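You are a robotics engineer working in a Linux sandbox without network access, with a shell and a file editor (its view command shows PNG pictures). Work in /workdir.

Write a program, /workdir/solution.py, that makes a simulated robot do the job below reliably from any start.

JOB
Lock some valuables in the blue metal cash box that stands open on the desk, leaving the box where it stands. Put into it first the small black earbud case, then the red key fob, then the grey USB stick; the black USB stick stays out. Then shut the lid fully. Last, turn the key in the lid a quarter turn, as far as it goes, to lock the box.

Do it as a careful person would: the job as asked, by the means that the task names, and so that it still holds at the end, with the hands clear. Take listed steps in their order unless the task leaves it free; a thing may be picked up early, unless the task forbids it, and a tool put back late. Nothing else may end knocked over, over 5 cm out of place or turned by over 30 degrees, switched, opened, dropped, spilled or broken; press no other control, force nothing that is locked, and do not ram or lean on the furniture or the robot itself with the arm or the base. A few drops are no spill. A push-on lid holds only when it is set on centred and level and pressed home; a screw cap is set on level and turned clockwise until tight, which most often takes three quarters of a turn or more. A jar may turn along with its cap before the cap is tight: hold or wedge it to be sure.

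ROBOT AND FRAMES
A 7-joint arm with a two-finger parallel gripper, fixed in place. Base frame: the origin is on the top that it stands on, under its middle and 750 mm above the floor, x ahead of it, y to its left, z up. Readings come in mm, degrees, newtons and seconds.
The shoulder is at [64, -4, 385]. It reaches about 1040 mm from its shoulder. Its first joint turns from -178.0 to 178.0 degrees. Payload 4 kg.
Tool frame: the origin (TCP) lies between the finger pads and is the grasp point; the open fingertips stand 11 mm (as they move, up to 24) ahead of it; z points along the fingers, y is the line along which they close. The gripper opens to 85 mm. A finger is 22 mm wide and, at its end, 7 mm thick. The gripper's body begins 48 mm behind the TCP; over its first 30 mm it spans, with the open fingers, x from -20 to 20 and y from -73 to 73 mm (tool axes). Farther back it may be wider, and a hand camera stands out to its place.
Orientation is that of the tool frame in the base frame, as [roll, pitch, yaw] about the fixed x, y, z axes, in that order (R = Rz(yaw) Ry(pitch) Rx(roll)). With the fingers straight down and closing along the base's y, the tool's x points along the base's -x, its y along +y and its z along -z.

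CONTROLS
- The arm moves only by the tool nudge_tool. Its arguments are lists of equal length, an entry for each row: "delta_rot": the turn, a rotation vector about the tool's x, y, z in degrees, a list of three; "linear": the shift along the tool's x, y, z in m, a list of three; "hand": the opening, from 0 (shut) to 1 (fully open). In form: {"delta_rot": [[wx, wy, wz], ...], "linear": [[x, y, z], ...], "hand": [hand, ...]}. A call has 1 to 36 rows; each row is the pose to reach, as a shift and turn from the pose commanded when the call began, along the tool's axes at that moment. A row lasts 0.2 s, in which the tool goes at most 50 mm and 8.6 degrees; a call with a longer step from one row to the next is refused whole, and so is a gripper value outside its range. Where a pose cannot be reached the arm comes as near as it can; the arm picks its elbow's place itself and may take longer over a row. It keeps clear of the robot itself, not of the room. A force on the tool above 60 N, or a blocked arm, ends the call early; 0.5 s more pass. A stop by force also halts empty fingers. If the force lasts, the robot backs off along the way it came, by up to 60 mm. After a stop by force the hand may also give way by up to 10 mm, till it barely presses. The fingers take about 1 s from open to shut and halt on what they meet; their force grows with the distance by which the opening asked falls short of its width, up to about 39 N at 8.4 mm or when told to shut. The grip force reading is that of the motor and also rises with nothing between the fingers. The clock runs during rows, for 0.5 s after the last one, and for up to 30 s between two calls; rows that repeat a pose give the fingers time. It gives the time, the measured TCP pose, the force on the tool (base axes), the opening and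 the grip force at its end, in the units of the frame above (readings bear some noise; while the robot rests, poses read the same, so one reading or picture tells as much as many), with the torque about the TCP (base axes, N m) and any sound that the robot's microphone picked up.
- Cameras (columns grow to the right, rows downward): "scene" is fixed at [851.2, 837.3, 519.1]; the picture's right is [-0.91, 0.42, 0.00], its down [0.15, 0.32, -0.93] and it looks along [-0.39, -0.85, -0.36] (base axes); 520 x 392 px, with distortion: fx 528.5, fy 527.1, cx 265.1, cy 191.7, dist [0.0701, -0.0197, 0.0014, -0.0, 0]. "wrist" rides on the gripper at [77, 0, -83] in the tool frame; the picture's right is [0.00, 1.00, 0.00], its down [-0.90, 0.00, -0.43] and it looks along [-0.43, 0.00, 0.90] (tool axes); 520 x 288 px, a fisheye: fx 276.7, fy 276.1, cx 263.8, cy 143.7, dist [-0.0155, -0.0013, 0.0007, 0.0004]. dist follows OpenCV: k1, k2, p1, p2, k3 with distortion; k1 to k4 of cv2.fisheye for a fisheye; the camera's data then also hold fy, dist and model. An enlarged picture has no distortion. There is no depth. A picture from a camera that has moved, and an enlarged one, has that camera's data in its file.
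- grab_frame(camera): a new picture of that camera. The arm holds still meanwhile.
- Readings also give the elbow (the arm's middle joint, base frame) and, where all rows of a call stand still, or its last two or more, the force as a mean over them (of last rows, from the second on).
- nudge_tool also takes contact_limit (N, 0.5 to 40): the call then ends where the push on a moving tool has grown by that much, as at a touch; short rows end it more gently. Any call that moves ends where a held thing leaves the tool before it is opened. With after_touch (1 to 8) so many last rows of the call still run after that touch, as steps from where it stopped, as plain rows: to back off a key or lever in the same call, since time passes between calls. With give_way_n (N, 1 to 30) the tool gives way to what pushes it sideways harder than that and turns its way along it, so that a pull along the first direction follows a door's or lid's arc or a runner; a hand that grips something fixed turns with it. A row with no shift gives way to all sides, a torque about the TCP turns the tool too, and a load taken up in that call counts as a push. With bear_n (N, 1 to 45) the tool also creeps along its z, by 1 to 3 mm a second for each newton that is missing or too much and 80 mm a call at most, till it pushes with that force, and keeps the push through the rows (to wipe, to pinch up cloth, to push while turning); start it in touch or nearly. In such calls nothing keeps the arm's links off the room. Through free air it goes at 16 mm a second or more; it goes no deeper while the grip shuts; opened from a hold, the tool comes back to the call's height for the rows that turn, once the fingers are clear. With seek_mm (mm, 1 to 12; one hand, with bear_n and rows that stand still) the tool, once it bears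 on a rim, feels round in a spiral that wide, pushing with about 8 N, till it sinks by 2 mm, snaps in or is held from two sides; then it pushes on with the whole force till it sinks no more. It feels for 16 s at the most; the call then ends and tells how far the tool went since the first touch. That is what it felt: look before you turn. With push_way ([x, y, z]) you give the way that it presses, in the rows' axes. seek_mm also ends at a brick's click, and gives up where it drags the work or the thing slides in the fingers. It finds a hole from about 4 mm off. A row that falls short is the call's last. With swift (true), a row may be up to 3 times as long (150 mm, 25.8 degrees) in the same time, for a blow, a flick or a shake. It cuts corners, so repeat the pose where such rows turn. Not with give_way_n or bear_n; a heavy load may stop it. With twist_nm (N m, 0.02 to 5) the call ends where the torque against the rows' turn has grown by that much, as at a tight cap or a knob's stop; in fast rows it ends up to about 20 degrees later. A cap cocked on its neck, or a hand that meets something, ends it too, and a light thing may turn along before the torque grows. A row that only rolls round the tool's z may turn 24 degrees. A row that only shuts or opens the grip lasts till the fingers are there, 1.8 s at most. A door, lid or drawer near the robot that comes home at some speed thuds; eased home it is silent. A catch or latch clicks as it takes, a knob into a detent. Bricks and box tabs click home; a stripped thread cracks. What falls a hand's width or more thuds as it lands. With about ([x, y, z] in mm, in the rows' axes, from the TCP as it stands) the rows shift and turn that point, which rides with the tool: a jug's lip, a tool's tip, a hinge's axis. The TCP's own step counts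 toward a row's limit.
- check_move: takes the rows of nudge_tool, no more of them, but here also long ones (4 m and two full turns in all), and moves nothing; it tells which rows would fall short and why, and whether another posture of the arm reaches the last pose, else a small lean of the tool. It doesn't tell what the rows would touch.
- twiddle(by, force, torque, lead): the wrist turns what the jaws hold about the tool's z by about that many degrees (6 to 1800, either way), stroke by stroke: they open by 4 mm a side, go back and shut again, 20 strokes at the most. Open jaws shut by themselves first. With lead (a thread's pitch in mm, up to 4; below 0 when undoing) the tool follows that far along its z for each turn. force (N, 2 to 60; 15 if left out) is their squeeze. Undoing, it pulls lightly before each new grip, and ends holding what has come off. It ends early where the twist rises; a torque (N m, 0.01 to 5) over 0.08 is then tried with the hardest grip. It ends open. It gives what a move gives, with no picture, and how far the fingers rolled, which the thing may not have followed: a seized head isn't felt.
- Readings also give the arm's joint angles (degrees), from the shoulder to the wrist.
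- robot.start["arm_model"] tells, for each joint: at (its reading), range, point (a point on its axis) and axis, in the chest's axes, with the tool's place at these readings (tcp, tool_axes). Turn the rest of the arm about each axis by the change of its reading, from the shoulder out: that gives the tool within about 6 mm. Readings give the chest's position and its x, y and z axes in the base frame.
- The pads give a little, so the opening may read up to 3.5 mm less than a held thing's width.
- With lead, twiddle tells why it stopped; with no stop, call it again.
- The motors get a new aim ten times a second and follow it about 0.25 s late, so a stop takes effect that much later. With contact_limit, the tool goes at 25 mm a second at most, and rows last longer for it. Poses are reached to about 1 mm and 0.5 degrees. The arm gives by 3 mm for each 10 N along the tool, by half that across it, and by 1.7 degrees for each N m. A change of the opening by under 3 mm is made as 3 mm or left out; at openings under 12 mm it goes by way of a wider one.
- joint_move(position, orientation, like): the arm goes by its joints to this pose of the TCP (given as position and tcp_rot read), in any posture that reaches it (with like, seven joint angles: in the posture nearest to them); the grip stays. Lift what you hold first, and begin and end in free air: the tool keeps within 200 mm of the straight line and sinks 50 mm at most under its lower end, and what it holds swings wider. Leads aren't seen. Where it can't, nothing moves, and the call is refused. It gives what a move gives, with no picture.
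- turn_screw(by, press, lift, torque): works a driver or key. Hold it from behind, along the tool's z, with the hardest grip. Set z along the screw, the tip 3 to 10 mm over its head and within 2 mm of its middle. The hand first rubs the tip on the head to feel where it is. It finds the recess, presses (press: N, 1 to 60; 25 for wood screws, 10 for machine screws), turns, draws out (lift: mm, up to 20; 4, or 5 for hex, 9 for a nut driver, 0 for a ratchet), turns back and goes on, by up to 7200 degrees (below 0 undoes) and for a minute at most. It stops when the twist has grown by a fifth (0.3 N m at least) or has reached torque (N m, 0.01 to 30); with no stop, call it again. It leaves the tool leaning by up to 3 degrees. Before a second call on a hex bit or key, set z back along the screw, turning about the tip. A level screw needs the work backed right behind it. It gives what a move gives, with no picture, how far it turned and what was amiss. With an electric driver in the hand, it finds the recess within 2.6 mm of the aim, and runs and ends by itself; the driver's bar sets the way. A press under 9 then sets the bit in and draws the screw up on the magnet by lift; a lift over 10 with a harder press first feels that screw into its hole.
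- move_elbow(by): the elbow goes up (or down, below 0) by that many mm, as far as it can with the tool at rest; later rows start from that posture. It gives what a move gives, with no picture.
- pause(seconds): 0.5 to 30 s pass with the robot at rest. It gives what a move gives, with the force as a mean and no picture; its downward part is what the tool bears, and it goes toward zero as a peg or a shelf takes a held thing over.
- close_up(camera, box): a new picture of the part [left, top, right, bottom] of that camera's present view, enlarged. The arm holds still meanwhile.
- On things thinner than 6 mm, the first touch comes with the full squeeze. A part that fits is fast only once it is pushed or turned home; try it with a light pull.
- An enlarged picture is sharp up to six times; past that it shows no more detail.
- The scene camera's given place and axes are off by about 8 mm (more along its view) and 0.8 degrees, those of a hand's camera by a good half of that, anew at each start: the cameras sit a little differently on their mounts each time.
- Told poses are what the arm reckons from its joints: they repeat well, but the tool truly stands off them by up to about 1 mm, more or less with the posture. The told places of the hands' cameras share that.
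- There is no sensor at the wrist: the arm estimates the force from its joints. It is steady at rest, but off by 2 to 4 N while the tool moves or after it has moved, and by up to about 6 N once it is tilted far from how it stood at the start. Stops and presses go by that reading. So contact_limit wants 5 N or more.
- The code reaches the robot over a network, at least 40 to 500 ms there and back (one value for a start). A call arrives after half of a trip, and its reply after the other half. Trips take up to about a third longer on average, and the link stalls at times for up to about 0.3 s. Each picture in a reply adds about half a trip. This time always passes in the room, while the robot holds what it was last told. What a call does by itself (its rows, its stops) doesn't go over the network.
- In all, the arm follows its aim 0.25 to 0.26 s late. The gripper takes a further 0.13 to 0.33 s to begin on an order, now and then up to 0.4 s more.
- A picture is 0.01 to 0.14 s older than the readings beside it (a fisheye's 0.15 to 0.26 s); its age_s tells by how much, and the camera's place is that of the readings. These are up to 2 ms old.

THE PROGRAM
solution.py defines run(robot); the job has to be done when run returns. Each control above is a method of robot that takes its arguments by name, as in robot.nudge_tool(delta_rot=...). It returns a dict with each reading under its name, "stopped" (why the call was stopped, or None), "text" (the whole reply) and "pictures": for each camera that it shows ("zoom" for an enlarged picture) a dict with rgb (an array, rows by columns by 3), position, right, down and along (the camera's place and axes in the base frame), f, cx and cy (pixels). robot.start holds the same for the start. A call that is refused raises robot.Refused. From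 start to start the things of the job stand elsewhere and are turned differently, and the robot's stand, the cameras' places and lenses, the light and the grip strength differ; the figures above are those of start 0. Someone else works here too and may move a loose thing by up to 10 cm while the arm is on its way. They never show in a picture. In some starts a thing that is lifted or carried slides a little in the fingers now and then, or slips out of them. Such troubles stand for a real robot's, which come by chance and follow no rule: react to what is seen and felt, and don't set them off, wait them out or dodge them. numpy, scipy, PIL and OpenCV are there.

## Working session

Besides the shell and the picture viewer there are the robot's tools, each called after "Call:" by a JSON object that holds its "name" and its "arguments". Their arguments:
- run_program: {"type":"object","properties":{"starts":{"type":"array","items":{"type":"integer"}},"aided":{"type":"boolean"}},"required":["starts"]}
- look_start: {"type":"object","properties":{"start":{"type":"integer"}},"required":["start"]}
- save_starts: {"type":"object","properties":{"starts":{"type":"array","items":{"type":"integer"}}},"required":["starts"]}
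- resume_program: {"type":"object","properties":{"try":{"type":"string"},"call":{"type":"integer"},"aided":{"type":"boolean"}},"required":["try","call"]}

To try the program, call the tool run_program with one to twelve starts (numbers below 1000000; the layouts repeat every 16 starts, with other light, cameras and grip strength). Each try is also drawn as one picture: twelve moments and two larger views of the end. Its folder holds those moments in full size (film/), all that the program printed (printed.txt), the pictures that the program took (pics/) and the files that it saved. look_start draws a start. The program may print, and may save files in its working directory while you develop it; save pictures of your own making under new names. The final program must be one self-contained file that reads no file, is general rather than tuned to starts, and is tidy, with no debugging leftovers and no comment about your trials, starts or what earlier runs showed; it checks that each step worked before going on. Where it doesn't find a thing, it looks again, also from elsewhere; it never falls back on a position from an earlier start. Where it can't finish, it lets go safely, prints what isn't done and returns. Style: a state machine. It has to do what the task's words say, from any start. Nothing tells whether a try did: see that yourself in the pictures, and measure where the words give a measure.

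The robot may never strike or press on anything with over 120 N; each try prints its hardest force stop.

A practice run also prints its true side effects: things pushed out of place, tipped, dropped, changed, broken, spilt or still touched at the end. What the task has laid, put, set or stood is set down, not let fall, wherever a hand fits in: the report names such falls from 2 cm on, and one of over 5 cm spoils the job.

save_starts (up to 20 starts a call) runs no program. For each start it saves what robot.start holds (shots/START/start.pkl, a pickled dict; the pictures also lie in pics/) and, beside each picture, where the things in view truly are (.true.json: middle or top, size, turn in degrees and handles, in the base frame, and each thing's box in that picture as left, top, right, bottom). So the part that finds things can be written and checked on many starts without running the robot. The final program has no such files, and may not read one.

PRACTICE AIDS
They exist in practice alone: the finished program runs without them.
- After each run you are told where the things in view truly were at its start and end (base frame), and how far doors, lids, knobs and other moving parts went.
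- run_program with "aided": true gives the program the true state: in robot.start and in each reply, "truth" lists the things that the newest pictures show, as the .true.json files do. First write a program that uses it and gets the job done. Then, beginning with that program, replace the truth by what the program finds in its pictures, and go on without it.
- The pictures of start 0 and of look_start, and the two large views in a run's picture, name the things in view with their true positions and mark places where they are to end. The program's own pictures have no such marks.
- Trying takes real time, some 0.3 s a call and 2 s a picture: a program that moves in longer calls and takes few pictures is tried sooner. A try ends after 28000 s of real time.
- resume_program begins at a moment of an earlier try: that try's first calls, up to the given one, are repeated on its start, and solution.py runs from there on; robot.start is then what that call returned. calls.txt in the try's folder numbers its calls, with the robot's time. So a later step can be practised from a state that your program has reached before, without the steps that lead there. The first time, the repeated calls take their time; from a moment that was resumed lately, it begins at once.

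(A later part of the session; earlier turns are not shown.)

```bash
cd /workdir && cat src/c_vision.py
```

```text
# ------------------------------------------------------------------ vision

RED, BLUE, LIGHT = np.array([(1, -1, 0), (-1, 0, 1), (0.3, 0.4, 0.3)], np.float32)
DARK, YELLOW = -LIGHT, -BLUE


def camera_frame(picture):
    return frame(picture['position'], [picture[axis] for axis in ('right', 'down', 'along')])


class Camera:
    """A camera, with the shift and turn by which it sits off its told place."""

    def __init__(self, name, doubt):
        self.name, self.doubt, self.error = name, np.repeat(doubt, 3), np.zeros(6)


class View:
    """An undistorted picture. What the hand hides is nan."""

    def __init__(self, camera, picture, hand):
        self.camera, self.told, self.focus = camera, camera_frame(picture), picture['f']
        self.middle = np.array([picture['cx'], picture['cy']])
        self.rgb = cv2.GaussianBlur(np.asarray(picture['rgb'], np.float32), (0, 0), 0.8)
        self.rgb[self.covered(hand) > 0] = np.nan

    def pose(self):
        return self.told @ shift(*self.camera.error[:3]) @ spin(*self.camera.error[3:])

    def local(self, points):
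        return placed(np.linalg.inv(self.pose()), points)

    def pixels(self, local):
        scale = self.focus / np.maximum(local[..., 2:], 1)
        return (local[..., :2] * scale + self.middle).astype(np.float32)

    def covered(self, clouds):
        """An image that is 1 on the convex hull of each cloud of points."""
        mask = np.zeros(self.rgb.shape[:2], np.float32)
        for cloud in map(self.local, clouds):
            ahead, behind = cloud[cloud[:, 2] > 20], cloud[cloud[:, 2] <= 20, None]
            if len(ahead):
                cuts = ahead + (behind - ahead) * (ahead[:, 2:] - 20) / (ahead - behind)[..., 2:]
                corners = self.pixels(np.vstack([ahead, *cuts]))
                cv2.fillConvexPoly(mask, cv2.convexHull(corners.round().astype(np.int32)), 1)
        return mask

    def without(self, blocks):
        """The same view, less what the blocks hide."""
        view = copy.copy(self)
        view.rgb = self.rgb.copy()
        view.rgb[self.covered([block.hull() for block in blocks]) > 0] = np.nan
        return view

    def read(self, image, points):
        """An image's values at rows of points; nan where they are out of sight."""
        return cv2.remap(image, self.pixels(self.local(points)), None, cv2.INTER_LINEAR,
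                         borderValue=(np.nan,) * 3)

    def shows(self, places):
        """Whether a small thing would be in full sight at each of the places."""
        corners = combinations((-22, 0, 22), (-22, 0, 22), [10]).T
        return np.isfinite(self.read(self.rgb, places[:, None] + corners)).all((1, 2))

    def silhouette(self, block, count):
        """Points round the block's outline, and the outward directions there."""
        eye = self.pose()[:3, 3]
        rays = block.hull() - eye
        cone = spatial.ConvexHull(np.vstack([rays, np.zeros(3)]))
        faces = (cone.simplices == len(rays)).any(1)
        first, second = rays[np.sort(cone.simplices[faces])[:, :2].T]
        lengths = norms(np.cross(first, second)) / norms(first + second)
        ends, marks = np.cumsum(lengths), (np.arange(count) + 0.5) * lengths.sum() / count
        edge = np.searchsorted(ends, marks)
        part = (ends[edge] - marks) / lengths[edge]
        points = eye + first[edge] + part[:, None] * (second - first)[edge]
        return points, cone.equations[faces, :3][edge]

    def edges(self, colour, block, others, reach):
        """Points on the block's outline and their outward directions; how far outside each
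        the colour falls off most steeply, and how much that is to be trusted."""
        points, outward = self.silhouette(block, 60)
        rays = points - self.pose()[:3, 3]
        along, grain = np.cross(outward, rays) / norms(rays)[:, None], norms(rays) / self.focus
        offsets = np.outer(reach + 3 * grain, np.linspace(-1, 1, 41))
        lines, image = points[:, None] + offsets[..., None] * outward[:, None], self.rgb @ colour
        profiles = sum(self.read(image, lines + side * along[:, None]) for side in (-1.5, 0, 1.5))
        hidden = self.read(self.covered([other.hull() for other in others]), lines[:, 23:32])
        steps = (profiles[:, :-6] - profiles[:, 6:]) * np.hanning(55)[10:-10]
        steps[np.isnan(profiles).any(1) | hidden.any(1)] = 0
        strengths = np.maximum(steps.max(1), 0)
        peaks = np.maximum(steps - 0.7 * strengths[:, None], 0) + 1e-9
        weights = np.minimum(strengths / (np.percentile(strengths, 90) / 2 + 6), 1) ** 2
        return (points, outward, np.average(offsets[:, 3:-3], 1, peaks),
                weights / np.hypot(1, 2 * grain))


def fit(views, shape, colour, guess, doubt, reaches, cameras=()):
    """The values for which the outlines of the blocks shape(values) lie on a colour's edges.

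    The errors of the given cameras are found along with them. Also gives the
    share of the outlines that the views support.
    """
    count = len(guess)
    prior = np.hstack([guess, np.zeros(6 * len(cameras))])
    doubts = np.hstack([doubt, *(camera.doubt for camera in cameras)])
    unknowns = np.hstack([guess, *(camera.error for camera in cameras)]).astype(float)

    def sightings(values):
        """Sets the cameras' errors, and gives each block's frame in each view's frame."""
        for camera, error in zip(cameras, values[count:].reshape(-1, 6)):
            camera.error = error
        frames = np.array([block.where for block in shape(values[:count])])
        return np.vstack([np.linalg.inv(view.pose()) @ frames for view in views])

    for reach in reaches:
        blocks, before = shape(unknowns[:count]), sightings(unknowns)
        found = [view.edges(colour, block, blocks[:k] + blocks[k + 1:], reach)
                 for view in views for k, block in enumerate(blocks)]
        points, outward, offsets, weights = map(np.array, zip(*found))
        poses = np.repeat([view.pose() for view in views], len(blocks), 0)
        points = placed(np.linalg.inv(poses @ before), points)
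        outward = outward @ poses[:, :3, :3]
        effect = np.array([(placed(sightings(unknowns + step) - before, points) * outward).sum(2)
                           for step in 0.01 * np.eye(len(prior))]).reshape(len(prior), -1) / 0.01
        change = np.zeros(len(prior))
        for scale in np.geomspace(reach, reach / 5, 8):
            trust = weights.ravel() / (1 + ((change @ effect - offsets.ravel()) / scale) ** 2) ** 2
            change = np.linalg.solve(effect * trust @ effect.T + np.diag(doubts ** -2.0),
                                     effect * trust @ offsets.ravel()
                                     + (prior - unknowns) / doubts ** 2)
        unknowns = unknowns + change
    sightings(unknowns)
    return unknowns[:count], trust.mean()


def search(score, centre, span, blurs):
    """The spot (x, y, yaw) within `span` of the centre with the best score, and that score."""
    spots = centre + RANDOM.uniform(-1, 1, (30000, 3)) * span
    for blur in blurs:
        scores = score(standing(*spots.T), blur)
        best = spots[np.argsort(-scores)[:300]]
        spots = np.repeat(best, 20, 0)
        spots[1:] += RANDOM.normal(size=spots[1:].shape) * blur * (0.5, 0.5, 0.12)
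        spots = np.clip(spots, np.subtract(centre, span), np.add(centre, span))
    return best[0], scores.max()


def rim(block, axes, margin, count=7):
    """Points round the block's rectangle along two axes, `margin` outside it."""
    along = np.linspace(-0.85, 0.85, count)
    unit = np.hstack([combinations(along, (-1, 1)), combinations((-1, 1), along)]).T
    half = np.subtract(block.high, block.low)[axes] / 2
    points = np.tile(np.add(block.high, block.low) / 2, (len(unit), 1))
    points[:, axes] += unit * half + margin * np.trunc(unit)
    return points


def dark_rectangle(views, block, axes):
    """A score for a flat block that is darker than what lies round it."""
    images = [np.log(view.rgb @ LIGHT + 4) for view in views]

    def score(frames, blur):
        inner, outer = (placed(frames, rim(block, axes, side * blur)) for side in (-1, 1))
        steps = [view.read(image, outer) - view.read(image, inner)
                 for view, image in zip(views, images)]
        return np.nan_to_num(np.clip(steps, -0.8, 0.8)).mean((0, 2))
    return score


def blue_box(views, angle):
    """A score for the box with its lid at an angle: blue on its faces, and not round it."""
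    images = [np.clip(2 * (view.rgb @ BLUE) / (view.rgb @ LIGHT + 10), 0, 1) for view in views]
    lid = lid_frame(np.eye(4), angle)

    def score(frames, blur):
        faces = np.vstack([rim(TRAY, [0, 1], -blur, 3) + (0, 0, height) for height in (-20, 25)]
                          + [placed(lid, rim(LID, [0, 1], -blur, 5))])
        around = np.vstack([rim(TRAY, [0, 1], 2 * blur, 4) + (0, 0, -30),
                            placed(lid, rim(LID, [0, 1], 2 * blur, 4))])
        return sum(weight * np.nan_to_num(view.read(image, placed(frames, points))).mean(1)
                   for view, image in zip(views, images)
                   for weight, points in ((1, faces), (-0.7, around))) / len(views)
    return score


def box_shape(values):
    box = standing(*values[:3])
    return [TRAY.at(box), LID.at(lid_frame(box, values[3]))]


def find_clutter(views, desk):
    """Blocks round tall things: places through which no view shows the dark desk."""
    x, y = np.meshgrid(np.arange(-576, 577, 12), np.arange(-240, 241, 12))
    layers = [placed(desk, np.dstack([x, y, np.full_like(x, z)])) for z in (5, 40, 75, 110)]
    darkest = np.full((len(layers), *x.shape), np.nan)
    for view in views:
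        levels = np.array([view.read(view.rgb, layer) @ LIGHT for layer in layers])
        if np.isfinite(levels[0]).sum() > 200:
            darkest = np.fmin(darkest, levels / np.nanmedian(levels[0]))
    tall = ndimage.binary_opening((darkest[0] > 1.45) & ~(darkest < 1.45).any(0), np.ones((3, 3)))
    return [Block((x[part].min() - 12, y[part].min() - 12, 0),
                  (x[part].max() + 12, y[part].max() + 12, 260), where=desk)
            for part in ndimage.find_objects(ndimage.label(tall)[0])]


def edge_field(level):
    """For each pixel the doubled direction of its edge, of length 1 where that is distinct."""
    slope = sum(unit * ndimage.gaussian_filter(level, 0.8, order, truncate=3)
                for unit, order in ((1, (0, 1)), (1j, (1, 0))))
    noise = np.median(np.r_[np.abs(slope[np.isfinite(slope)]), 0]) ** 2
    tensor, energy = (ndimage.gaussian_filter(np.nan_to_num(part), 1)
                      for part in (slope ** 2, np.abs(slope) ** 2))
    field = tensor / (ndimage.maximum_filter(energy, 3) + 4 * noise + 1e-5)
    return np.dstack([field.real, field.imag]).astype(np.float32)


class Stencil:
    """A thing as a view shows it on a level grid: its edges, its parts and the ground round it."""

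    def __init__(self, view, thing, where, step, margin):
        self.thing, eye = thing, view.pose()[:3, 3]
        self.edges, areas = np.zeros((2 * margin + 1, 2 * margin + 1, 2), np.float32), []
        middle = where[:3, 3] + (0, 0, thing.size[2] / 2)
        for part in thing.parts:
            points, outward = view.silhouette(part.at(where), int(2 * sum(thing.size) / step))
            points = eye + (points - eye) * (middle - eye)[2] / (points - eye)[:, 2:]
            cells = np.clip((points - middle)[:, :2] / step, -margin, margin) + margin
            cells = cells.round().astype(np.int32)
            double = 2 * np.arctan2(outward[:, 1], outward[:, 0])
            self.edges[cells[:, 1], cells[:, 0]] = np.column_stack([np.cos(double), np.sin(double)])
            blank = np.zeros(self.edges.shape[:2], np.uint8)
            areas.append(cv2.fillConvexPoly(blank, cv2.convexHull(cells), 1))
        whole = np.max(areas, 0)
        around = cv2.dilate(whole, np.ones((int(6 / step) * 2 + 1,) * 2)) - whole
        self.areas, self.outline = np.array([*areas, around]) > 0, np.nonzero(self.edges.any(2))
        self.sides = np.array_split(np.argsort(np.arctan2(*np.subtract(self.outline, margin))), 12)

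    def likeness(self, colours, field):
        """From 0 to 1: high where the colours are right and every side of the outline shows."""
        seen = np.isfinite(colours[..., 0])
        if min(seen[area].mean() for area in self.areas) < 0.5:
            return 0
        tone = self.thing.tone(*(np.median(colours[area & seen], 0) for area in self.areas))
        support = np.where(ndimage.minimum_filter(seen, 5), (field * self.edges).sum(2), 0.2)
        sides = [max(support[self.outline][side].mean(), 0) for side in self.sides]
        return np.mean(np.sqrt(sides)) ** 2 * np.clip(0.5 + tone / 0.2, 0, 1)


def locate(view, thing, centre, half, step, ground):
    """The frame over the ground, near the centre, that is most like the thing, and how much so."""
    count, margin = int(half / step), int((thing.size[0] / 2 + 12) / step)
    offsets, inner = np.arange(-count - margin, count + margin + 1) * step, np.s_[margin:-margin]
    points = centre + np.dstack(np.broadcast_arrays(offsets, offsets[:, None], thing.size[2] / 2))
    colours = np.log(view.read(view.rgb, points) + 4)
    spots = points[inner, inner] - (0, 0, thing.size[2] / 2)
    allowed = ground.under(spots) & np.isfinite(colours[inner, inner, 0])
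    field, best, most = edge_field(colours @ LIGHT), None, 0
    for yaw in range(0, thing.period, 6) if allowed.any() else ():
        stencil = Stencil(view, thing, shift(*centre) @ spin(z=yaw), step, margin)
        scores = cv2.matchTemplate(field, stencil.edges, cv2.TM_CCORR)
        scores *= allowed / len(stencil.outline[0])
        peaks = (scores == cv2.dilate(scores, np.ones((9, 9)))) & (scores > max(0.75 * most, 0.25))
        for row, column in np.argwhere(peaks):
            patch = np.s_[row:row + 2 * margin + 1, column:column + 2 * margin + 1]
            likeness = stencil.likeness(colours[patch], field[patch])
            if likeness > most:
                best, most = shift(*spots[row, column]) @ spin(z=yaw), likeness
    return best, most
```

```bash
cd /workdir && cat src/d_room.py
```

```text
# ---------------------------------------------------------------- the room

class Thing:
    """A small thing, with its long side along x. It looks the same when turned by `period`.

    `tone` takes the log colours of its parts and of the ground round them, and is
    above 0 where they are as they should be.
    """

    def __init__(self, name, size, parts, tone, period=180, oval=False):
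        self.name, self.size, self.parts = name, size, parts
        self.tone, self.period, self.oval = tone, period, oval

    def block(self, where):
        length, width, height = self.size
        return Block((-length / 2, -width / 2, 0), (length / 2, width / 2, height), where=where)

    def balls(self, where):
        """Balls (x, y, z, radius) that fill it."""
        radius = self.size[2] / 2
        units = combinations((-1, 0, 1), (-1, 1), [0]).T
        centres = units * (np.divide(self.size, 2) - radius) + (0, 0, radius)
        return np.column_stack([placed(where, centres), np.full(len(centres), radius)])

    def span(self, across):
        """Its width between fingers that are turned by `across` from the narrowest way."""
        angle = np.radians(across)
        return np.hypot(self.size[1] * np.cos(angle), self.size[0] * np.sin(angle))


def case_tone(shell, around):
    return min((shell - around) @ DARK + 0.25, 0.33 - (shell - around) @ RED)


def fob_tone(shell, around):
    return (shell - around) @ RED - 0.27


def grey_tone(shell, plug, around):
    """The shell is lighter than the ground, and only a little darker than the plug."""
    return min((shell - around) @ LIGHT - 0.25, 0.3 - abs((plug - shell) @ LIGHT - 0.36))


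def black_tone(shell, plug, around):
    return min((plug - around) @ LIGHT - 0.4, (plug - shell) @ LIGHT - 0.7)


def brass_tone(bow, around):
    return (bow - around) @ YELLOW


STICK = (Block((-28, -9, 0), (12, 9, 8), 1.5, 1.5), Block((12, -6, 2), (28, 6, 6)))
OVAL = Block((-24, -24, 0), (24, 24, 25), 24, 10, np.diag([62 / 48, 1, 1, 1]))
CASE = Thing('the earbud case', (62, 48, 25), [OVAL], case_tone, oval=True)
FOB = Thing('the key fob', (50, 28, 12), [Block((-25, -14, 0), (25, 14, 12), 4, 4)], fob_tone)
GREY_STICK = Thing('the grey USB stick', (56, 18, 8), STICK, grey_tone, 360)
BLACK_STICK = Thing('the black USB stick', (56, 18, 8), STICK, black_tone, 360)
KEY = Thing('the key', (24, 3, 24), [Block((-12, -1.5, 0), (12, 1.5, 24))], brass_tone)


class Room:
    """Where things were last seen."""

    def __init__(self):
        self.box = self.monitor = self.desk = None
        self.lid, self.clutter, self.things = LID_OPEN, [], {}

    def box_parts(self):
        lid = lid_frame(self.box, self.lid)
        return ([wall.at(self.box) for wall in TRAY_WALLS]
                + [LID.at(lid), TAB.at(lid), KEY.block(lid @ KEY_SEAT)])

    def furniture(self):
        """What stands up from the desk, but for the box."""
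        return ([*STAND] + [part.at(self.monitor) for part in MONITOR]
                + [wall.at(self.desk) for wall in WALLS])

    def fixtures(self):
        return self.furniture() + [MONITOR_FOOT.at(self.monitor)] + self.clutter

    def blocks(self, but=()):
        return (self.fixtures() + self.box_parts()
                + [thing.block(where) for thing, where in self.things.items() if thing not in but])

    def in_box(self, place):
        return TRAY.at(self.box).under(place)

    def ground(self, places):
        """The points under the places on which a thing would lie."""
        heights = np.where(MONITOR_FOOT.at(self.monitor).under(places), MONITOR_FOOT.high[2],
                           TRAY_FLOOR * self.in_box(places))
        return places * (1, 1, 0) + np.multiply.outer(heights, (0, 0, 1))

    def desk_places(self, near):
        """Places all over the desk, the nearest first."""
        grid = combinations(range(-570, 571, 60), range(-225, 226, 50), [0]).T
        places = self.ground(placed(self.desk, grid))
        return places[np.argsort(norms(places - near))]

    def overhang(self, places):
        """How far places lie outside the part of the desk that would catch a falling thing."""
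        inner = DESK.grown((-70, -70, 2000)).at(self.desk)
        return np.maximum(inner.distance(places), 0)


class Eyes:
    """Takes pictures, and notes in the room what they show."""
    SURE = 0.38
    BOX_BLURS = (25, 16, 10, 7, 5)

    def __init__(self, robot, arm, room):
        self.robot, self.arm, self.room, self.lenses = robot, arm, room, robot.start['pictures']
        self.scene, self.wrist = Camera('scene', (8, 0.8)), Camera('wrist', (4, 0.5))
        self.mount = np.linalg.inv(arm.pose) @ camera_frame(self.lenses['wrist'])
        self.overviews, self.box_views, self.desk_views = [], [], []

    def look(self, camera, point=None, radius=None):
        """A view of all that lies within `radius` of a point, or the camera's whole view."""
        lens = self.lenses[camera.name]
        size = np.array(lens['rgb'].shape[1::-1])
        middle, half = size / 2, size / 2
        if point is not None:
            pose = self.arm.pose @ self.mount if camera is self.wrist else camera_frame(lens)
            ray = placed(np.linalg.inv(pose), [point])[0]
            aside = norms(ray[:2]) + 1e-6
            angle = np.arctan2(aside, ray[2])
            spread = angle if camera is self.wrist else np.tan(min(angle, 1.4))
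            half = np.clip(lens['f'] * np.arctan(radius / norms(ray)), 20, size / 2)
            middle = (lens['cx'], lens['cy']) + lens['f'] * spread * ray[:2] / aside
            margin = np.minimum(half, (half[0], 80))
            middle = np.clip(middle, margin, size - margin)
            half = np.min([half, middle, size - middle], 0)
        box = [int(edge) for edge in np.r_[middle - half, middle + half]]
        picture = self.robot.close_up(camera=camera.name, box=box)['pictures']['zoom']
        return View(camera, picture, self.arm.outline())

    def spot_box(self):
        """Where the overviews show the box, roughly; None if they don't."""
        score = blue_box(self.overviews, self.room.lid)
        spot, likeness = search(score, (300, 0, 0), (700, 700, 200), self.BOX_BLURS)
        return spot if likeness > 0.1 else None

    def measure_box(self, spot):
        """Fits the box and the cameras' errors to the views so far. True if they agree."""
        values, support = fit(self.overviews + self.box_views, box_shape, BLUE,
                              [*spot, self.room.lid], (50, 50, 20, 0.3), (20, 12, 7, 4, 2.5, 2.5),
                              (self.scene, self.wrist))
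        self.room.box = standing(*values[:3])
        return support > 0.04

    def see_furniture(self):
        """Finds the monitor, which faces the box, and the desk under it. True if it does."""
        room, views = self.room, self.overviews
        spot, likeness = search(dark_rectangle(views, SCREEN, [0, 2]), spot_of(room.box),
                                (600, 600, 110), (45, 28, 16, 10, 6, 4))
        spot[2] += 180 * ((room.box - standing(*spot))[:3, 3] @ standing(*spot)[:3, 1] < 0)
        facing = [view for view in views
                  if (np.linalg.inv(standing(*spot)) @ view.pose())[1, 3] > 60]
        room.monitor = standing(*fit(facing or views, lambda values: [SCREEN.at(standing(*values))],
                                     DARK, spot, (10, 10, 3), (15, 8, 5, 4))[0])
        hiding = [*STAND, *room.box_parts(), *(part.at(room.monitor) for part in MONITOR)]
        views = [view.without(hiding) for view in views]
        top = DESK._replace(low=(*DESK.low[:2], 0))
        spot, score = search(dark_rectangle(views, top, [0, 1]), spot_of(room.monitor),
                             (400, 200, 25), (50, 30, 18, 12, 8))
        views = [view.without([WALLS[0].grown(30).at(standing(*spot))]) for view in views]
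        room.desk = standing(*fit(views, lambda values: [DESK.at(standing(*values))],
                                  DARK, spot, (30, 30, 3), (30, 15, 8))[0])
        return likeness > 0.1 and score > 0.04

    def see_box(self, lids):
        """Looks where the box stands now, and near which of these angles its lid is."""
        room = self.room
        middle = room.box[:3, 3] + (0, 0, 60)
        views = [self.look(camera, middle, 240) for camera in (self.wrist, self.scene)]
        for moved in (False, True):
            fits = []
            for lid in lids:
                spot = spot_of(room.box)
                if moved:
                    spot = search(blue_box(views, lid), spot, (130, 130, 45), self.BOX_BLURS)[0]
                fits.append(fit(views, box_shape, BLUE, [*spot, lid], (2, 2, 1, 2), (10, 6, 4, 2.5)))
            values, support = max(fits, key=lambda result: result[1])
            if support > 0.05:
                room.box, room.lid = standing(*values[:3]), values[3]
                return
        raise Trouble('the box is not to be seen')

    def guess_things(self, things):
        """Notes where the overviews seem to show the things."""
        room = self.room
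        self.desk_views += [view.without(room.furniture() + room.box_parts())
                            for view in self.overviews if view.camera is self.wrist]
        for thing in things:
            where, likeness = max((locate(view, thing, room.desk[:3, 3], 620, 2.5, DESK.at(room.desk))
                                   for view in self.desk_views), key=lambda result: result[1])
            if likeness > 0.3:
                room.things[thing] = where

    def see_things(self, things, place, half):
        """Looks for things within `half` of a place. Gives the view, and the things it shows."""
        room, shown = self.room, []
        view = self.look(self.wrist, place, 1.3 * half).without(room.furniture() + room.box_parts())
        for thing in things:
            where, likeness = locate(view, thing, place, half, max(half / 135, 1), DESK.at(room.desk))
            if likeness > self.SURE:
                where[:3, 3] = room.ground(where[:3, 3])
                room.things[thing] = where
                shown.append(thing)
            elif thing in room.things and view.shows(room.things[thing][None, :3, 3]).all():
                if np.abs(room.things[thing][:3, 3] - place).max() < half - 10:
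                    del room.things[thing]
        return view, shown

    def see_clutter(self, view):
        room = self.room
        self.desk_views.append(view)
        room.clutter = find_clutter([view.without([TRAY.at(room.box)]) for view in self.desk_views],
                                    room.desk)

    def see_key(self):
        """By how much the key is turned from where it is open; None if it is not to be seen."""
        seat = lid_frame(self.room.box, 0) @ KEY_SEAT
        view = self.look(self.wrist, seat[:3, 3] + (0, 0, 12), 45)
        where, likeness = locate(view, KEY, seat[:3, 3], 5, 0.5, TRAY.at(self.room.box))
        if likeness > 0.3:
            return wrapped(spot_of(np.linalg.inv(seat) @ where)[2] - 45, 180) + 45
        return None
```

```bash
cd /workdir && cat src/e_job.py; cat dev/wrap2.py; cat dev/build.sh
```

```text
# ----------------------------------------------------------------- the job

class State(enum.Enum):
    SURVEY = enum.auto()
    CALIBRATE = enum.auto()
    FIND = enum.auto()
    APPROACH = enum.auto()
    GRASP = enum.auto()
    CARRY = enum.auto()
    SET_DOWN = enum.auto()
    CHECK_THING = enum.auto()
    CLOSE_LID = enum.auto()
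    CHECK_LID = enum.auto()
    TURN_KEY = enum.auto()
    CHECK_KEY = enum.auto()
    GIVE_UP = enum.auto()
    END = enum.auto()


class Grip(NamedTuple):
    """A way to take a thing."""
    cost: float
    span: float
    pose: np.ndarray
    hover_posture: np.ndarray


class Job:
    """The state machine. Each state is a method that returns the next state."""
    TRIES = 10    # visits to one state, for one thing
    HIGH = 480    # a height above all that stands on the desk
    HOVER = 75    # how far before a thing the hand stops to look
    PLAY = 14     # how much wider than a thing the fingers open

    def __init__(self, robot):
        self.robot, self.arm, self.room = robot, Arm(robot), Room()
        self.eyes = Eyes(robot, self.arm, self.room)
        self.planner = Planner(self.arm.chain, self.room)
        self.waiting = [CASE, FOB, GREY_STICK]
        self.target = self.span = self.held = self.left_at = self.key_turn = None

    def run(self):
        state, visits = State.SURVEY, collections.Counter()
        while state is not State.END:
            try:
                visits[state, len(self.waiting)] += 1
                if visits[state, len(self.waiting)] > self.TRIES:
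                    raise Trouble('it failed again and again')
                state = getattr(self, state.name.lower())()
            except (Trouble, self.robot.Refused) as trouble:
                print(f'Stopped at {state.name}: {trouble}.')
                state = State.END if state is State.GIVE_UP else State.GIVE_UP

    # ---- moves that the states share

    def go(self, posture):
        """Goes to a posture, clear of the room. It ends early where the load is lost."""
        arm = self.arm
        for _ in range(5):
            if arm.swing(self.planner.route(arm.posture, posture, arm.width, arm.load)):
                return
            if self.held is not None and not self.holding():
                return
        raise Trouble('the arm does not get there')

    def holding(self):
        """Whether the thing is still between the fingers; if not, it is noted as lost here."""
        self.arm.grip(0)
        if self.arm.width < 4:
            self.let_go()
        return self.held is not None

    def let_go(self):
        self.held, self.arm.load, self.left_at = None, NO_LOAD, self.arm.pose[:3, 3]

    def face(self, point, distance, anew=False):
        """Brings the wrist camera to see a point past the fingers; `anew` from the other side."""
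        arm, gaze = self.arm, self.eyes.mount @ spin(x=12)
        yaws = spot_of(arm.pose @ DOWN)[2] + np.arange(120 * anew, 360 - 119 * anew, 20)
        yaw, tilt, lean = combinations(yaws, range(-32, 45, 15), range(-36, 37, 18))
        poses = (shift(*point) @ spin(z=yaw) @ DOWN @ spin(lean, tilt)
                 @ shift(*-placed(gaze, [(0, 0, distance)])[0]))
        sight = placed(gaze, [(0, 0, depth) for depth in range(100, distance - 40, 20)])
        self.go(self.planner.choose(poses[:, None], np.hypot(tilt - 13, lean) / 8, arm.posture,
                                    FULL_OPENING, np.column_stack([sight, np.zeros(len(sight))]),
                                    [self.room.blocks(but=self.room.things)], least=15)[1])
        if arm.opening < FULL_OPENING:
            arm.grip(FULL_OPENING)

    def leaning(self, place, lean):
        """The turn by which a hand over this place leans away from the robot."""
        out = place[:2] - self.arm.chain.points[0, :2]
        return spin(-out[1] / norms(out) * lean, out[0] / norms(out) * lean)

    def hover_over(self, spots, penalties):
        """Brings the load over the best of the spots, and sets the target for laying it there."""
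        arm = self.arm
        index, lean = combinations(range(len(spots)), (0, 8, 16))
        slots, penalties = spots[index.astype(int)], penalties[index.astype(int)] + lean / 2
        slots[:, :3, :3] = self.leaning(spots[0, :3, 3], lean)[:, :3, :3] @ slots[:, :3, :3]
        moves = shift(z=np.array([80, 55, 30, 0])) @ (slots @ np.linalg.inv(self.held))[:, None]
        best, posture, _ = self.planner.choose(moves, penalties, arm.posture, arm.width + 10,
                                               arm.load, ample=16)
        self.target = moves[best, -1]
        self.go(posture)

    def lay_down(self):
        """Lowers the load till it bears, and lets go. False if it met something high up."""
        arm, hover = self.arm, self.arm.aim
        if not arm.line(shift(z=10) @ self.target, 5, contact_limit=10) and not self.holding():
            arm.line(hover, 12)
            return True
        for _ in range(3):
            height = arm.pose[2, 3]
            arm.line(shift(z=-4) @ self.target, 1.5, contact_limit=7)
            if arm.pose[2, 3] < self.target[2, 3] + 6 or arm.pose[2, 3] > height - 2:
                break
        if arm.pose[2, 3] < self.target[2, 3] + 30:
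            self.let_go()
            arm.grip(arm.width + 10)
        arm.line(hover, 12)
        return self.held is None

    def loose(self):
        return [*self.waiting, BLACK_STICK]

    # ---- the states

    def survey(self):
        """Looks at the desk from high up, and finds the box, the monitor and the desk itself."""
        arm, eyes, chain = self.arm, self.eyes, self.arm.chain
        arm.line(shift(z=max(self.HIGH - arm.pose[2, 3], 1)) @ arm.aim, contact_limit=15)
        eyes.overviews += [eyes.look(eyes.scene), eyes.look(eyes.wrist)]
        spot, axis = eyes.spot_box(), chain.points[0, :2]
        way = (400, 0) if spot is None else spot[:2] - axis
        ahead = standing(*axis, np.degrees(np.arctan2(way[1], way[0])))
        rolls = arm.posture[6] - np.copysign((0, 100, 220), arm.posture[6])
        for radius, roll in zip((300, 430, 360), np.clip(rolls, -170, 170)):
            pose = (ahead @ shift(radius, 0, self.HIGH) @ spin(z=roll - 180) @ DOWN)[None]
            if not arm.swing([arm.posture, chain.solve(chain.guess(pose, 0), pose)[0][0]]):
                raise Trouble('the arm does not get there')
            eyes.overviews.append(eyes.look(eyes.wrist))
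            eyes.box_views.append(eyes.look(eyes.wrist, (*(axis + way), 60), 220))
        eyes.overviews.append(eyes.look(eyes.scene))
        spot = eyes.spot_box()
        if spot is not None and eyes.measure_box(spot) and eyes.see_furniture():
            return State.CALIBRATE
        return State.SURVEY

    def calibrate(self):
        """Sees the box from near, from two sides, to learn how the cameras truly sit."""
        eyes, middle = self.eyes, self.room.box[:3, 3] + (0, 0, 40)
        eyes.box_views.append(eyes.look(eyes.scene, middle + (0, 0, 60), 200))
        for anew in (False, True):
            self.face(middle, 280, anew)
            eyes.box_views.append(eyes.look(eyes.wrist, middle, 190))
        if not (eyes.measure_box(spot_of(self.room.box)) and eyes.see_furniture()):
            return State.SURVEY
        eyes.guess_things(self.loose())
        return State.FIND

    def find(self):
        """Looks for the next thing where it was last, then all over the desk, twice."""
        thing, eyes, room = self.waiting[0], self.eyes, self.room
        last = self.arm.pose[:3, 3] if self.left_at is None else self.left_at
        last = room.ground(room.things[thing][:3, 3] if thing in room.things else last)
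        for distance in (400, 320):
            places = np.vstack([last, room.desk_places(last)])
            while len(places):
                with contextlib.suppress(NoRoom):
                    self.face(places[0], distance)
                    view, shown = eyes.see_things(self.loose(), places[0], 200)
                    eyes.see_clutter(view)
                    if thing in shown:
                        inside = room.in_box(room.things[thing][:3, 3])
                        return State.CHECK_THING if inside else State.APPROACH
                    searched = view.shows(places) & (np.abs(places - places[0]).max(1) < 175)
                    places = np.vstack([places[0], places[~searched]])
                places = places[norms(places - places[0]) > 1]
        raise Trouble(f'{thing.name} is not to be seen')

    def grips(self, thing):
        """For each way across the thing, the best grip that has room."""
        where, height = self.room.things[thing], thing.size[2]
        flip, tilt, lean = combinations((0, 180), range(-45, 46, 5), (-12, -6, 0, 6, 12))
        penalties = (np.abs(tilt) / 6 + np.abs(lean) / 2) * (25 / height) ** 0.5
        for across in (0, -30, 30, -60, 60, 90) if thing.oval else (0, 90):
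            span = thing.span(across)
            poses = where @ spin(z=flip + across) @ pinch(height, tilt, lean, span)
            moves = poses[:, None] @ shift(z=-self.HOVER * np.array([1, 0.5, 0.2, 0]))
            with contextlib.suppress(NoRoom):
                best, posture, cost = self.planner.choose(
                    moves, penalties, self.arm.posture, span + self.PLAY,
                    blocks=[self.room.blocks(but=[thing])] * 4)
                yield Grip(cost + abs(across) / (12 if thing.oval else 1), span, poses[best], posture)

    def approach(self):
        """Goes to just before the thing, and makes sure that it still lies as it did."""
        thing, arm, room = self.waiting[0], self.arm, self.room
        where = room.things[thing]
        grip = min(self.grips(thing), key=lambda option: option.cost, default=None)
        if grip is None:
            self.face(where[:3, 3], 400, anew=True)
            return State.FIND
        if arm.opening > grip.span + self.PLAY + 3:
            arm.grip(grip.span + self.PLAY)
        self.go(grip.hover_posture)
        if arm.opening < grip.span + self.PLAY - 3:
            arm.grip(grip.span + self.PLAY)
        self.left_at = where[:3, 3]
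        if thing not in self.eyes.see_things(self.loose(), where[:3, 3], 110)[1]:
            return State.FIND
        moved = spot_of(room.things[thing]) - spot_of(where)
        if norms(moved[:2]) > 4 or abs(wrapped(moved[2], 180)) > (20 if thing.oval else 7):
            return State.APPROACH
        self.span, self.target = grip.span, shift(*moved[:2]) @ grip.pose
        return State.GRASP

    def grasp(self):
        """Takes the thing and lifts it; the opening tells whether it is held."""
        thing, arm, hover = self.waiting[0], self.arm, self.arm.aim
        if arm.line(self.target, 5, contact_limit=10):
            arm.grip(0)
            if thing.size[1] - 6 < arm.width < self.span + 6:
                self.held = np.linalg.inv(arm.pose) @ self.room.things.pop(thing)
                arm.load = thing.balls(self.held)
                arm.line(hover, 10)
                if self.holding():
                    return State.CARRY
            else:
                arm.grip(self.span + self.PLAY)
        arm.line(hover, 10)
        return State.FIND

    def carry(self):
        """Brings the thing over a free spot in the box, and makes sure of the box from there."""
        box = self.room.box
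        x, y, yaw = combinations(range(-63, 64, 7), range(-42, 43, 7), range(0, 360, 45))
        self.hover_over(box @ shift(x, y, TRAY_FLOOR) @ spin(z=yaw),
                        RANDOM.uniform(size=len(x)) - np.hypot(x, y) / 12)
        if self.held is None:
            return State.FIND
        self.eyes.see_box([LID_OPEN])
        return State.SET_DOWN if norms((self.room.box - box)[:2, 3]) < 3 else State.CARRY

    def set_down(self):
        return State.CHECK_THING if self.lay_down() else State.CARRY

    def check_thing(self):
        """Looks into the box, from a second side if need be, for the thing that was put there."""
        thing, eyes, room = self.waiting[0], self.eyes, self.room
        stowed = [other for other in room.things if other not in self.loose()]
        for anew in (False, True):
            self.face(room.box[:3, 3] + (0, 0, 20), 300, anew)
            eyes.see_box([LID_OPEN])
            shown = eyes.see_things([thing, *stowed], room.ground(room.box[:3, 3]), 125)[1]
            if thing in shown and room.in_box(room.things[thing][:3, 3]):
                self.waiting.pop(0)
                self.left_at = None
                return State.FIND if self.waiting else State.CLOSE_LID
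        return State.FIND

    def close_lid(self):
        """Pinches the ends of the lid's tab, so that it can pivot, and eases the lid home."""
        arm, room = self.arm, self.room
        width = TAB.high[0] - TAB.low[0]

        def arc(angles, flip, first, last, lean):
            tab = placed(lid_frame(room.box, angles), [(0, -158, 5.5)])[:, 0]
            return (shift(*tab.T) @ spin(z=spot_of(room.box)[2])
                    @ spin(x=last + (first - last) * angles / LID_OPEN) @ spin(y=lean)
                    @ shift(y=-8) @ spin(z=90 + flip) @ DOWN @ shift(z=2 - fingertip(width)))

        options = combinations((0, 180), range(-30, 41, 10), range(0, 31, 10), range(-15, 16, 5)).T
        moves = np.array([arc(np.linspace(room.lid, 0, 7), *option) for option in options])
        moves = np.hstack([moves[:, :1] @ shift(z=-45), moves, moves[:, -1:] @ shift(z=-60)])
        best, posture, _ = self.planner.choose(
            moves, np.abs(options[:, 1:] - (0, 15, 0)) @ (0.1, 0.1, 0.4), arm.posture,
            width + self.PLAY, blocks=[room.fixtures()] * moves.shape[1], least=12)
        arm.grip(width + self.PLAY)
        self.go(posture)
        if arm.line(moves[best, 1], 5, contact_limit=10):
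            arm.grip(width - 2)
            angles = np.r_[np.arange(room.lid, 6, -3), np.linspace(min(room.lid, 5.5), -1.2, 16)]
            if arm.follow(arc(np.r_[angles, -1.2, -1.2], *options[best])):
                arm.line(arc(np.array([0.5]), *options[best])[0])
                room.lid = 0
            arm.grip(width + self.PLAY)
        arm.line(arm.aim @ shift(z=-60), 12)
        return State.CHECK_LID

    def check_lid(self):
        eyes, room = self.eyes, self.room
        self.face(room.box[:3, 3] + (0, 0, 70), 260)
        eyes.see_box([0, 8, 20, LID_OPEN])
        if abs(room.lid) > 2.5:
            return State.CLOSE_LID
        room.lid = 0
        return State.CHECK_KEY

    def turn_key(self):
        """Takes the key by its flat faces and turns it anticlockwise to its stop."""
        arm, room, thickness = self.arm, self.room, KEY.size[1]
        seat = lid_frame(room.box, 0) @ KEY_SEAT

        def twist(turns, flip, lean):
            return (shift(*seat[:3, 3] + (0, 0, 3)) @ self.leaning(seat[:3, 3], lean)
                    @ spin(z=spot_of(seat)[2] + flip + turns) @ DOWN
                    @ shift(z=-fingertip(thickness)))

        first, stop = self.key_turn * (self.key_turn > 8), 94.5
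        options = combinations((0, 180), range(0, 13, 3)).T
        moves = np.array([twist(np.linspace(first, stop, 5), *option) for option in options])
        moves = np.hstack([moves[:, :1] @ shift(z=-50), moves])
        best, posture, _ = self.planner.choose(
            moves, options[:, 1], arm.posture, 25,
            blocks=[room.fixtures() + [LID.at(lid_frame(room.box, 0))]] * moves.shape[1])
        arm.grip(25)
        self.go(posture)
        if arm.line(moves[best, 1], 5, contact_limit=10):
            arm.grip(0)
            if 1 < arm.width < thickness + 4:
                turns = first + (stop - first) * np.sin(np.linspace(0, np.pi / 2, 28)) ** 2
                if arm.follow(twist(np.r_[first, turns, stop, stop], *options[best]) @ shift(z=3)):
                    arm.follow(twist(np.full(2, stop - 2), *options[best]))
            arm.grip(25)
        arm.line(arm.aim @ shift(z=-70), 12)
        return State.CHECK_LID

    def check_key(self):
        """Looks at the key from above, with the hand well clear of the box."""
        for anew in (False, True):
            self.face((lid_frame(self.room.box, 0) @ KEY_SEAT)[:3, 3], 240, anew)
            self.key_turn = self.eyes.see_key()
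            if self.key_turn is not None:
                if self.key_turn < 82:
                    return State.TURN_KEY
                print('The three things are in the box, its lid is shut and its key is turned.')
                return State.END
        raise Trouble('the key is not to be seen')

    def give_up(self):
        """Says what is left, lays down what the hand holds, and draws back."""
        arm, room = self.arm, self.room
        left = [f'put in {thing.name}' for thing in self.waiting]
        print('Not done:', ', '.join(left + ['shut the lid'] * bool(room.lid) + ['turn the key']))
        if self.held is not None:
            places = room.desk_places(arm.pose[:3, 3])
            places = places[(room.overhang(places) == 0) & ~room.in_box(places)]
            index, yaw = combinations(range(len(places)), range(0, 360, 45))
            self.hover_over(shift(*places[index.astype(int)].T) @ spin(z=yaw), index / 10)
            if self.held is not None and not self.lay_down():
                raise Trouble('there is no place to lay it down')
        arm.grip(arm.width + 10)
        arm.line(shift(z=40) @ arm.aim, contact_limit=10)
        return State.END


def run(robot):
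    Job(robot).run()


# ======== dev: logging only
import pickle, time, builtins, traceback
LOG = []
def print(*a):
    LOG.append(' '.join(map(str, a)))
np.set_printoptions(precision=1, suppress=True, linewidth=170)
NAMES = {CASE: 'earbud case', FOB: 'key fob', GREY_STICK: 'USB stick', BLACK_STICK: 'black'}
def tframe(t):
    return shift(z=t['foot_top_z'][0]) @ standing(*t['centre'][:2], t['yaw'] + 90 * (t['name'] in ('USB stick', 'black')))
def terr(F, t, period=360):
    d = spot_of(np.linalg.inv(tframe(t)) @ F); d[2] = wrapped(d[2], period); return d
class Spy:
    def __init__(s, robot):
        s.r = robot; s.start = robot.start; s.Refused = robot.Refused; s.T = {}; s.pics = []; s.tag = ''; s.n = 0; s.last = robot.start; s.upd(robot.start)
    def upd(s, r):
        st = [t for t in r.get('truth') or [] if t['name'] == 'USB stick']
        if len(st) == 2: st[1]['name'] = 'black'
        elif len(st) == 1 and 'black' in s.T and np.linalg.norm(np.subtract(st[0]['centre'], s.T['black']['centre'])) < 12: st[0]['name'] = 'black'
        for t in r.get('truth') or []:
            o = s.T.get(t['name'])
            mine = hasattr(type(s), 'x') or ('job' in s.__dict__ and s.job.waiting and NAMES[s.job.waiting[0]] == t['name'] and s.tag in ('CARRY', 'SET_DOWN', 'CHECK_THING'))
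            if o and 'coin' not in t['name'] and 'box ' not in t['name'] and 'cord' not in t['name'] and np.abs(np.subtract(o['centre'], t['centre'])).max() > 4 and not mine:
                print('   MOVED', t['name'], o['centre'], t['centre'], t.get('tilt'), s.tag, s.n)
            s.T[t['name']] = t
    def __getattr__(s, k):
        def f(**kw):
            s.n += 1
            try: r = getattr(s.r, k)(**kw)
            except s.Refused as e: print('   REFUSED', s.n, k, e); raise
            s.upd(r); j = s.job
            if k == 'close_up':
                p = dict(r['pictures']['zoom']); p.update(camera=kw['camera'], tag=s.tag, T=dict(s.T), seen=r.get('truth'), pose=j.arm.pose, width=j.arm.width, load=j.arm.load, n=s.n, todo=len(j.waiting), room=dict(j.room.__dict__, things={t.name: w for t, w in j.room.things.items()})); s.pics.append(p)
            else:
                s.last = r
                if j.held is not None and k == 'joint_move': print('     via', np.round(r['position']), r['grip_width'], r['time_s'])
                if r.get('stopped') or r.get('heard'): print('   STOP', s.n, k, r['position'], r['ft_force'], r['grip_width'], str(r['stopped'])[:60], r.get('heard'))
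                elif s.tag in ('CLOSE_LID', 'TURN_KEY') and len(kw.get('hand', ())) > 12: print('     row', s.n, r['position'], r['ft_force'], r['wrist_torque'], r['grip_width'])
            return r
        return f
def logged(fn, say):
    def f(*a, **k):
        r = fn(*a, **k); say(r, *a, **k); return r
    return f
def run(robot):
    global fit, locate, search
    spy = Spy(robot); spy.job = job = Job(spy); T = spy.T; keep = fit, locate, search
    def on_locate(r, view, thing, centre, half, *a):
        if half > 300: return
        n = NAMES.get(thing)
        if r[1] > 0.2 or thing in job.waiting[:1]: print('   see', thing.name, '%.2f' % r[1], spot_of(r[0]) if r[1] else '', ('err', terr(r[0], T[n], thing.period)) if r[1] and n in T else '')
    def on_fit(r, views, shape, *a):
        print('   fit', len(views), r[0], '%.3f' % r[1], ('err', terr(standing(*r[0][:3]), T['cash box'])) if shape is box_shape and 'cash box' in T else '', *((job.eyes.wrist.error, job.eyes.scene.error) if len(a) > 4 else ()))
    fit, locate, search = logged(fit, on_fit), logged(locate, on_locate), logged(search, lambda r, *a: print('   search', r[0], '%.2f' % r[1]))
    job.eyes.guess_things = logged(job.eyes.guess_things, lambda r, *a: print('   guess', [(t.name[4:9], spot_of(w)) for t, w in job.room.things.items()]))
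    job.eyes.see_clutter = logged(job.eyes.see_clutter, lambda r, *a: print('   clutter', [(int(b.low[0]), int(b.low[1]), int(b.high[0]), int(b.high[1])) for b in job.room.clutter]))
    def state(name):
        fn = getattr(job, name.lower())
        def f():
            spy.tag = name; a = job.arm; extra = ()
            if not job.waiting and 'cash box key' in T: extra = ('lid', T['cash box lid']['now'], 'key', T['cash box key']['now'], T['cash box']['centre'], T['cash box']['yaw'])
            if name == 'SET_DOWN' and NAMES[job.waiting[0]] in T:
                t = T[NAMES[job.waiting[0]]]; extra = ('slid', placed(np.linalg.inv(a.pose), [t['centre']])[0] - placed(job.held, [(0, 0, job.waiting[0].size[2] / 2)])[0], t['tilt'])
            print(name, spy.n, spy.last['time_s'], a.pose[:3, 3].round(), a.posture.round(), 'w', a.width, 'cpu %.0f' % (time.process_time() - t0), *extra)
            return fn()
        setattr(job, name.lower(), f)
    for st in State:
        if st is not State.END: state(st.name)
    t0 = time.process_time()
    try: job.run()
    except Exception: print(traceback.format_exc()); builtins.print('CRASH')
    finally:
        fit, locate, search = keep
        builtins.print(LOG[-1][:150])
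        open('log.txt', 'w').write('\n'.join(LOG) + '\n'); LOG.clear()
        for p in spy.pics: p['rgb'] = cv2.imencode('.png', p['rgb'])[1]
        for p in spy.pics: p['room']['clutter'] = [tuple(b) for b in p['room']['clutter']]
        pickle.dump(dict(pics=spy.pics, desk=job.room.desk, start={k: v for k, v in robot.start.items()}), open('log.pkl', 'wb'))
#!/bin/bash
cd /workdir; cat src/*.py $1 > solution.py; python3 -m py_compile solution.py && wc -l solution.py
```

```bash
cd /workdir && sed -i 's/if support > 0.05:/if support > 0.03:/' src/d_room.py && sed -i 's/eyes.guess_things(self.loose())/eyes.guess_things(self.waiting)/' src/e_job.py && dev/build.sh dev/wrap2.py && ls runs | tail -3
```

```text
1370 solution.py
015_start5
015_start8
015_start9
```

Call:
{"name": "run_program", "arguments": {"starts": [0,1], "aided": true}}

```text
start 0: the program ran to its end; ended at 1599 s after 604 calls; force stops 0; side effects: none; picture: runs/016_start0/film.png
truly, at the start (base frame, mm): earbud case middle [804.0, 26.0, 13.0], turned -109.0 degrees; cash box middle [479.0, 89.0, 30.0], turned 40.0 degrees; key fob middle [705.0, 110.0, 6.0], turned -55.0 degrees; USB stick middle [180.0, -222.0, 4.0], turned 180.0 degrees; cash box lid middle [418.0, 162.0, 138.0], turned to 100.0 degrees (shut 0.0, open 100.0); cash box key middle [403.0, 180.0, 178.0], turned to 90.0 degrees (shut 0.0, open 90.0)
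truly, at the end (base frame, mm): earbud case middle [503.0, 79.0, 19.0], turned 129.0 degrees; cash box middle [479.0, 89.0, 30.0], turned 40.0 degrees; key fob middle [438.0, 52.0, 12.0], turned 40.0 degrees; cash box lid middle [418.0, 162.0, 138.0], turned to 100.0 degrees (shut 0.0, open 100.0); cash box key middle [403.0, 180.0, 178.0], turned to 90.0 degrees (shut 0.0, open 90.0); USB stick middle [220.0, -222.0, 4.0], turned 180.0 degrees
truly, parts that move: cash box lid turns from 0 (shut) to 100 (open) degrees: 100 at the start, 100 to 100 on the way, 100 at the end; cash box key turns from 0 (shut) to 90 (open) degrees: 90 at the start, 90 to 90 on the way, 90 at the end; desk drawer key turns from 0 (shut) to 90 (open) degrees: 0 at the start, 0 to 0 on the way, 0 at the end; desk drawer slides from 0 (shut) to 320 (open) mm: 0 at the start, 0 to 0 on the way, 0 at the end; monitor power point switch turns from -8 (shut) to 8 (open) degrees: 8 at the start, 8 to 8 on the way, 8 at the end
Not done: put in the grey USB stick, shut the lid, turn the key

start 1: the program ran to its end; ended at 494 s after 196 calls; force stops 0; side effects: none; picture: runs/016_start1/film.png
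truly, at the start (base frame, mm): earbud case middle [703.0, 10.0, 13.0], turned 90.0 degrees; cash box middle [391.0, 88.0, 30.0], turned 169.0 degrees; key fob middle [615.0, 161.0, 6.0], turned 86.0 degrees; USB stick middle [180.0, -222.0, 4.0], turned 180.0 degrees; cash box lid middle [372.0, -5.0, 138.0], turned to 100.0 degrees (shut 0.0, open 100.0); monitor middle [537.0, -135.0, 211.0], turned 180.0 degrees; USB stick middle [220.0, -222.0, 4.0], turned 180.0 degrees
truly, at the end (base frame, mm): earbud case middle [381.0, 110.0, 19.0], turned 85.0 degrees; cash box middle [391.0, 88.0, 30.0], turned 169.0 degrees; USB stick middle [69.0, -176.0, 4.0], turned -147.0 degrees; cash box lid middle [372.0, -5.0, 138.0], turned to 100.0 degrees (shut 0.0, open 100.0); USB stick middle [220.0, -222.0, 4.0], turned 180.0 degrees; monitor middle [537.0, -135.0, 211.0], turned 180.0 degrees
truly, parts that move: cash box lid turns from 0 (shut) to 100 (open) degrees: 100 at the start, 100 to 100 on the way, 100 at the end; cash box key turns from 0 (shut) to 90 (open) degrees: 90 at the start, 90 to 90 on the way, 90 at the end; desk drawer key turns from 0 (shut) to 90 (open) degrees: 0 at the start, 0 to 0 on the way, 0 at the end; desk drawer slides from 0 (shut) to 320 (open) mm: 0 at the start, 0 to 0 on the way, 0 at the end; monitor power point switch turns from -8 (shut) to 8 (open) degrees: 8 at the start, 8 to 8 on the way, 8 at the end
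Not done: put in the grey USB stick, shut the lid, turn the key
```

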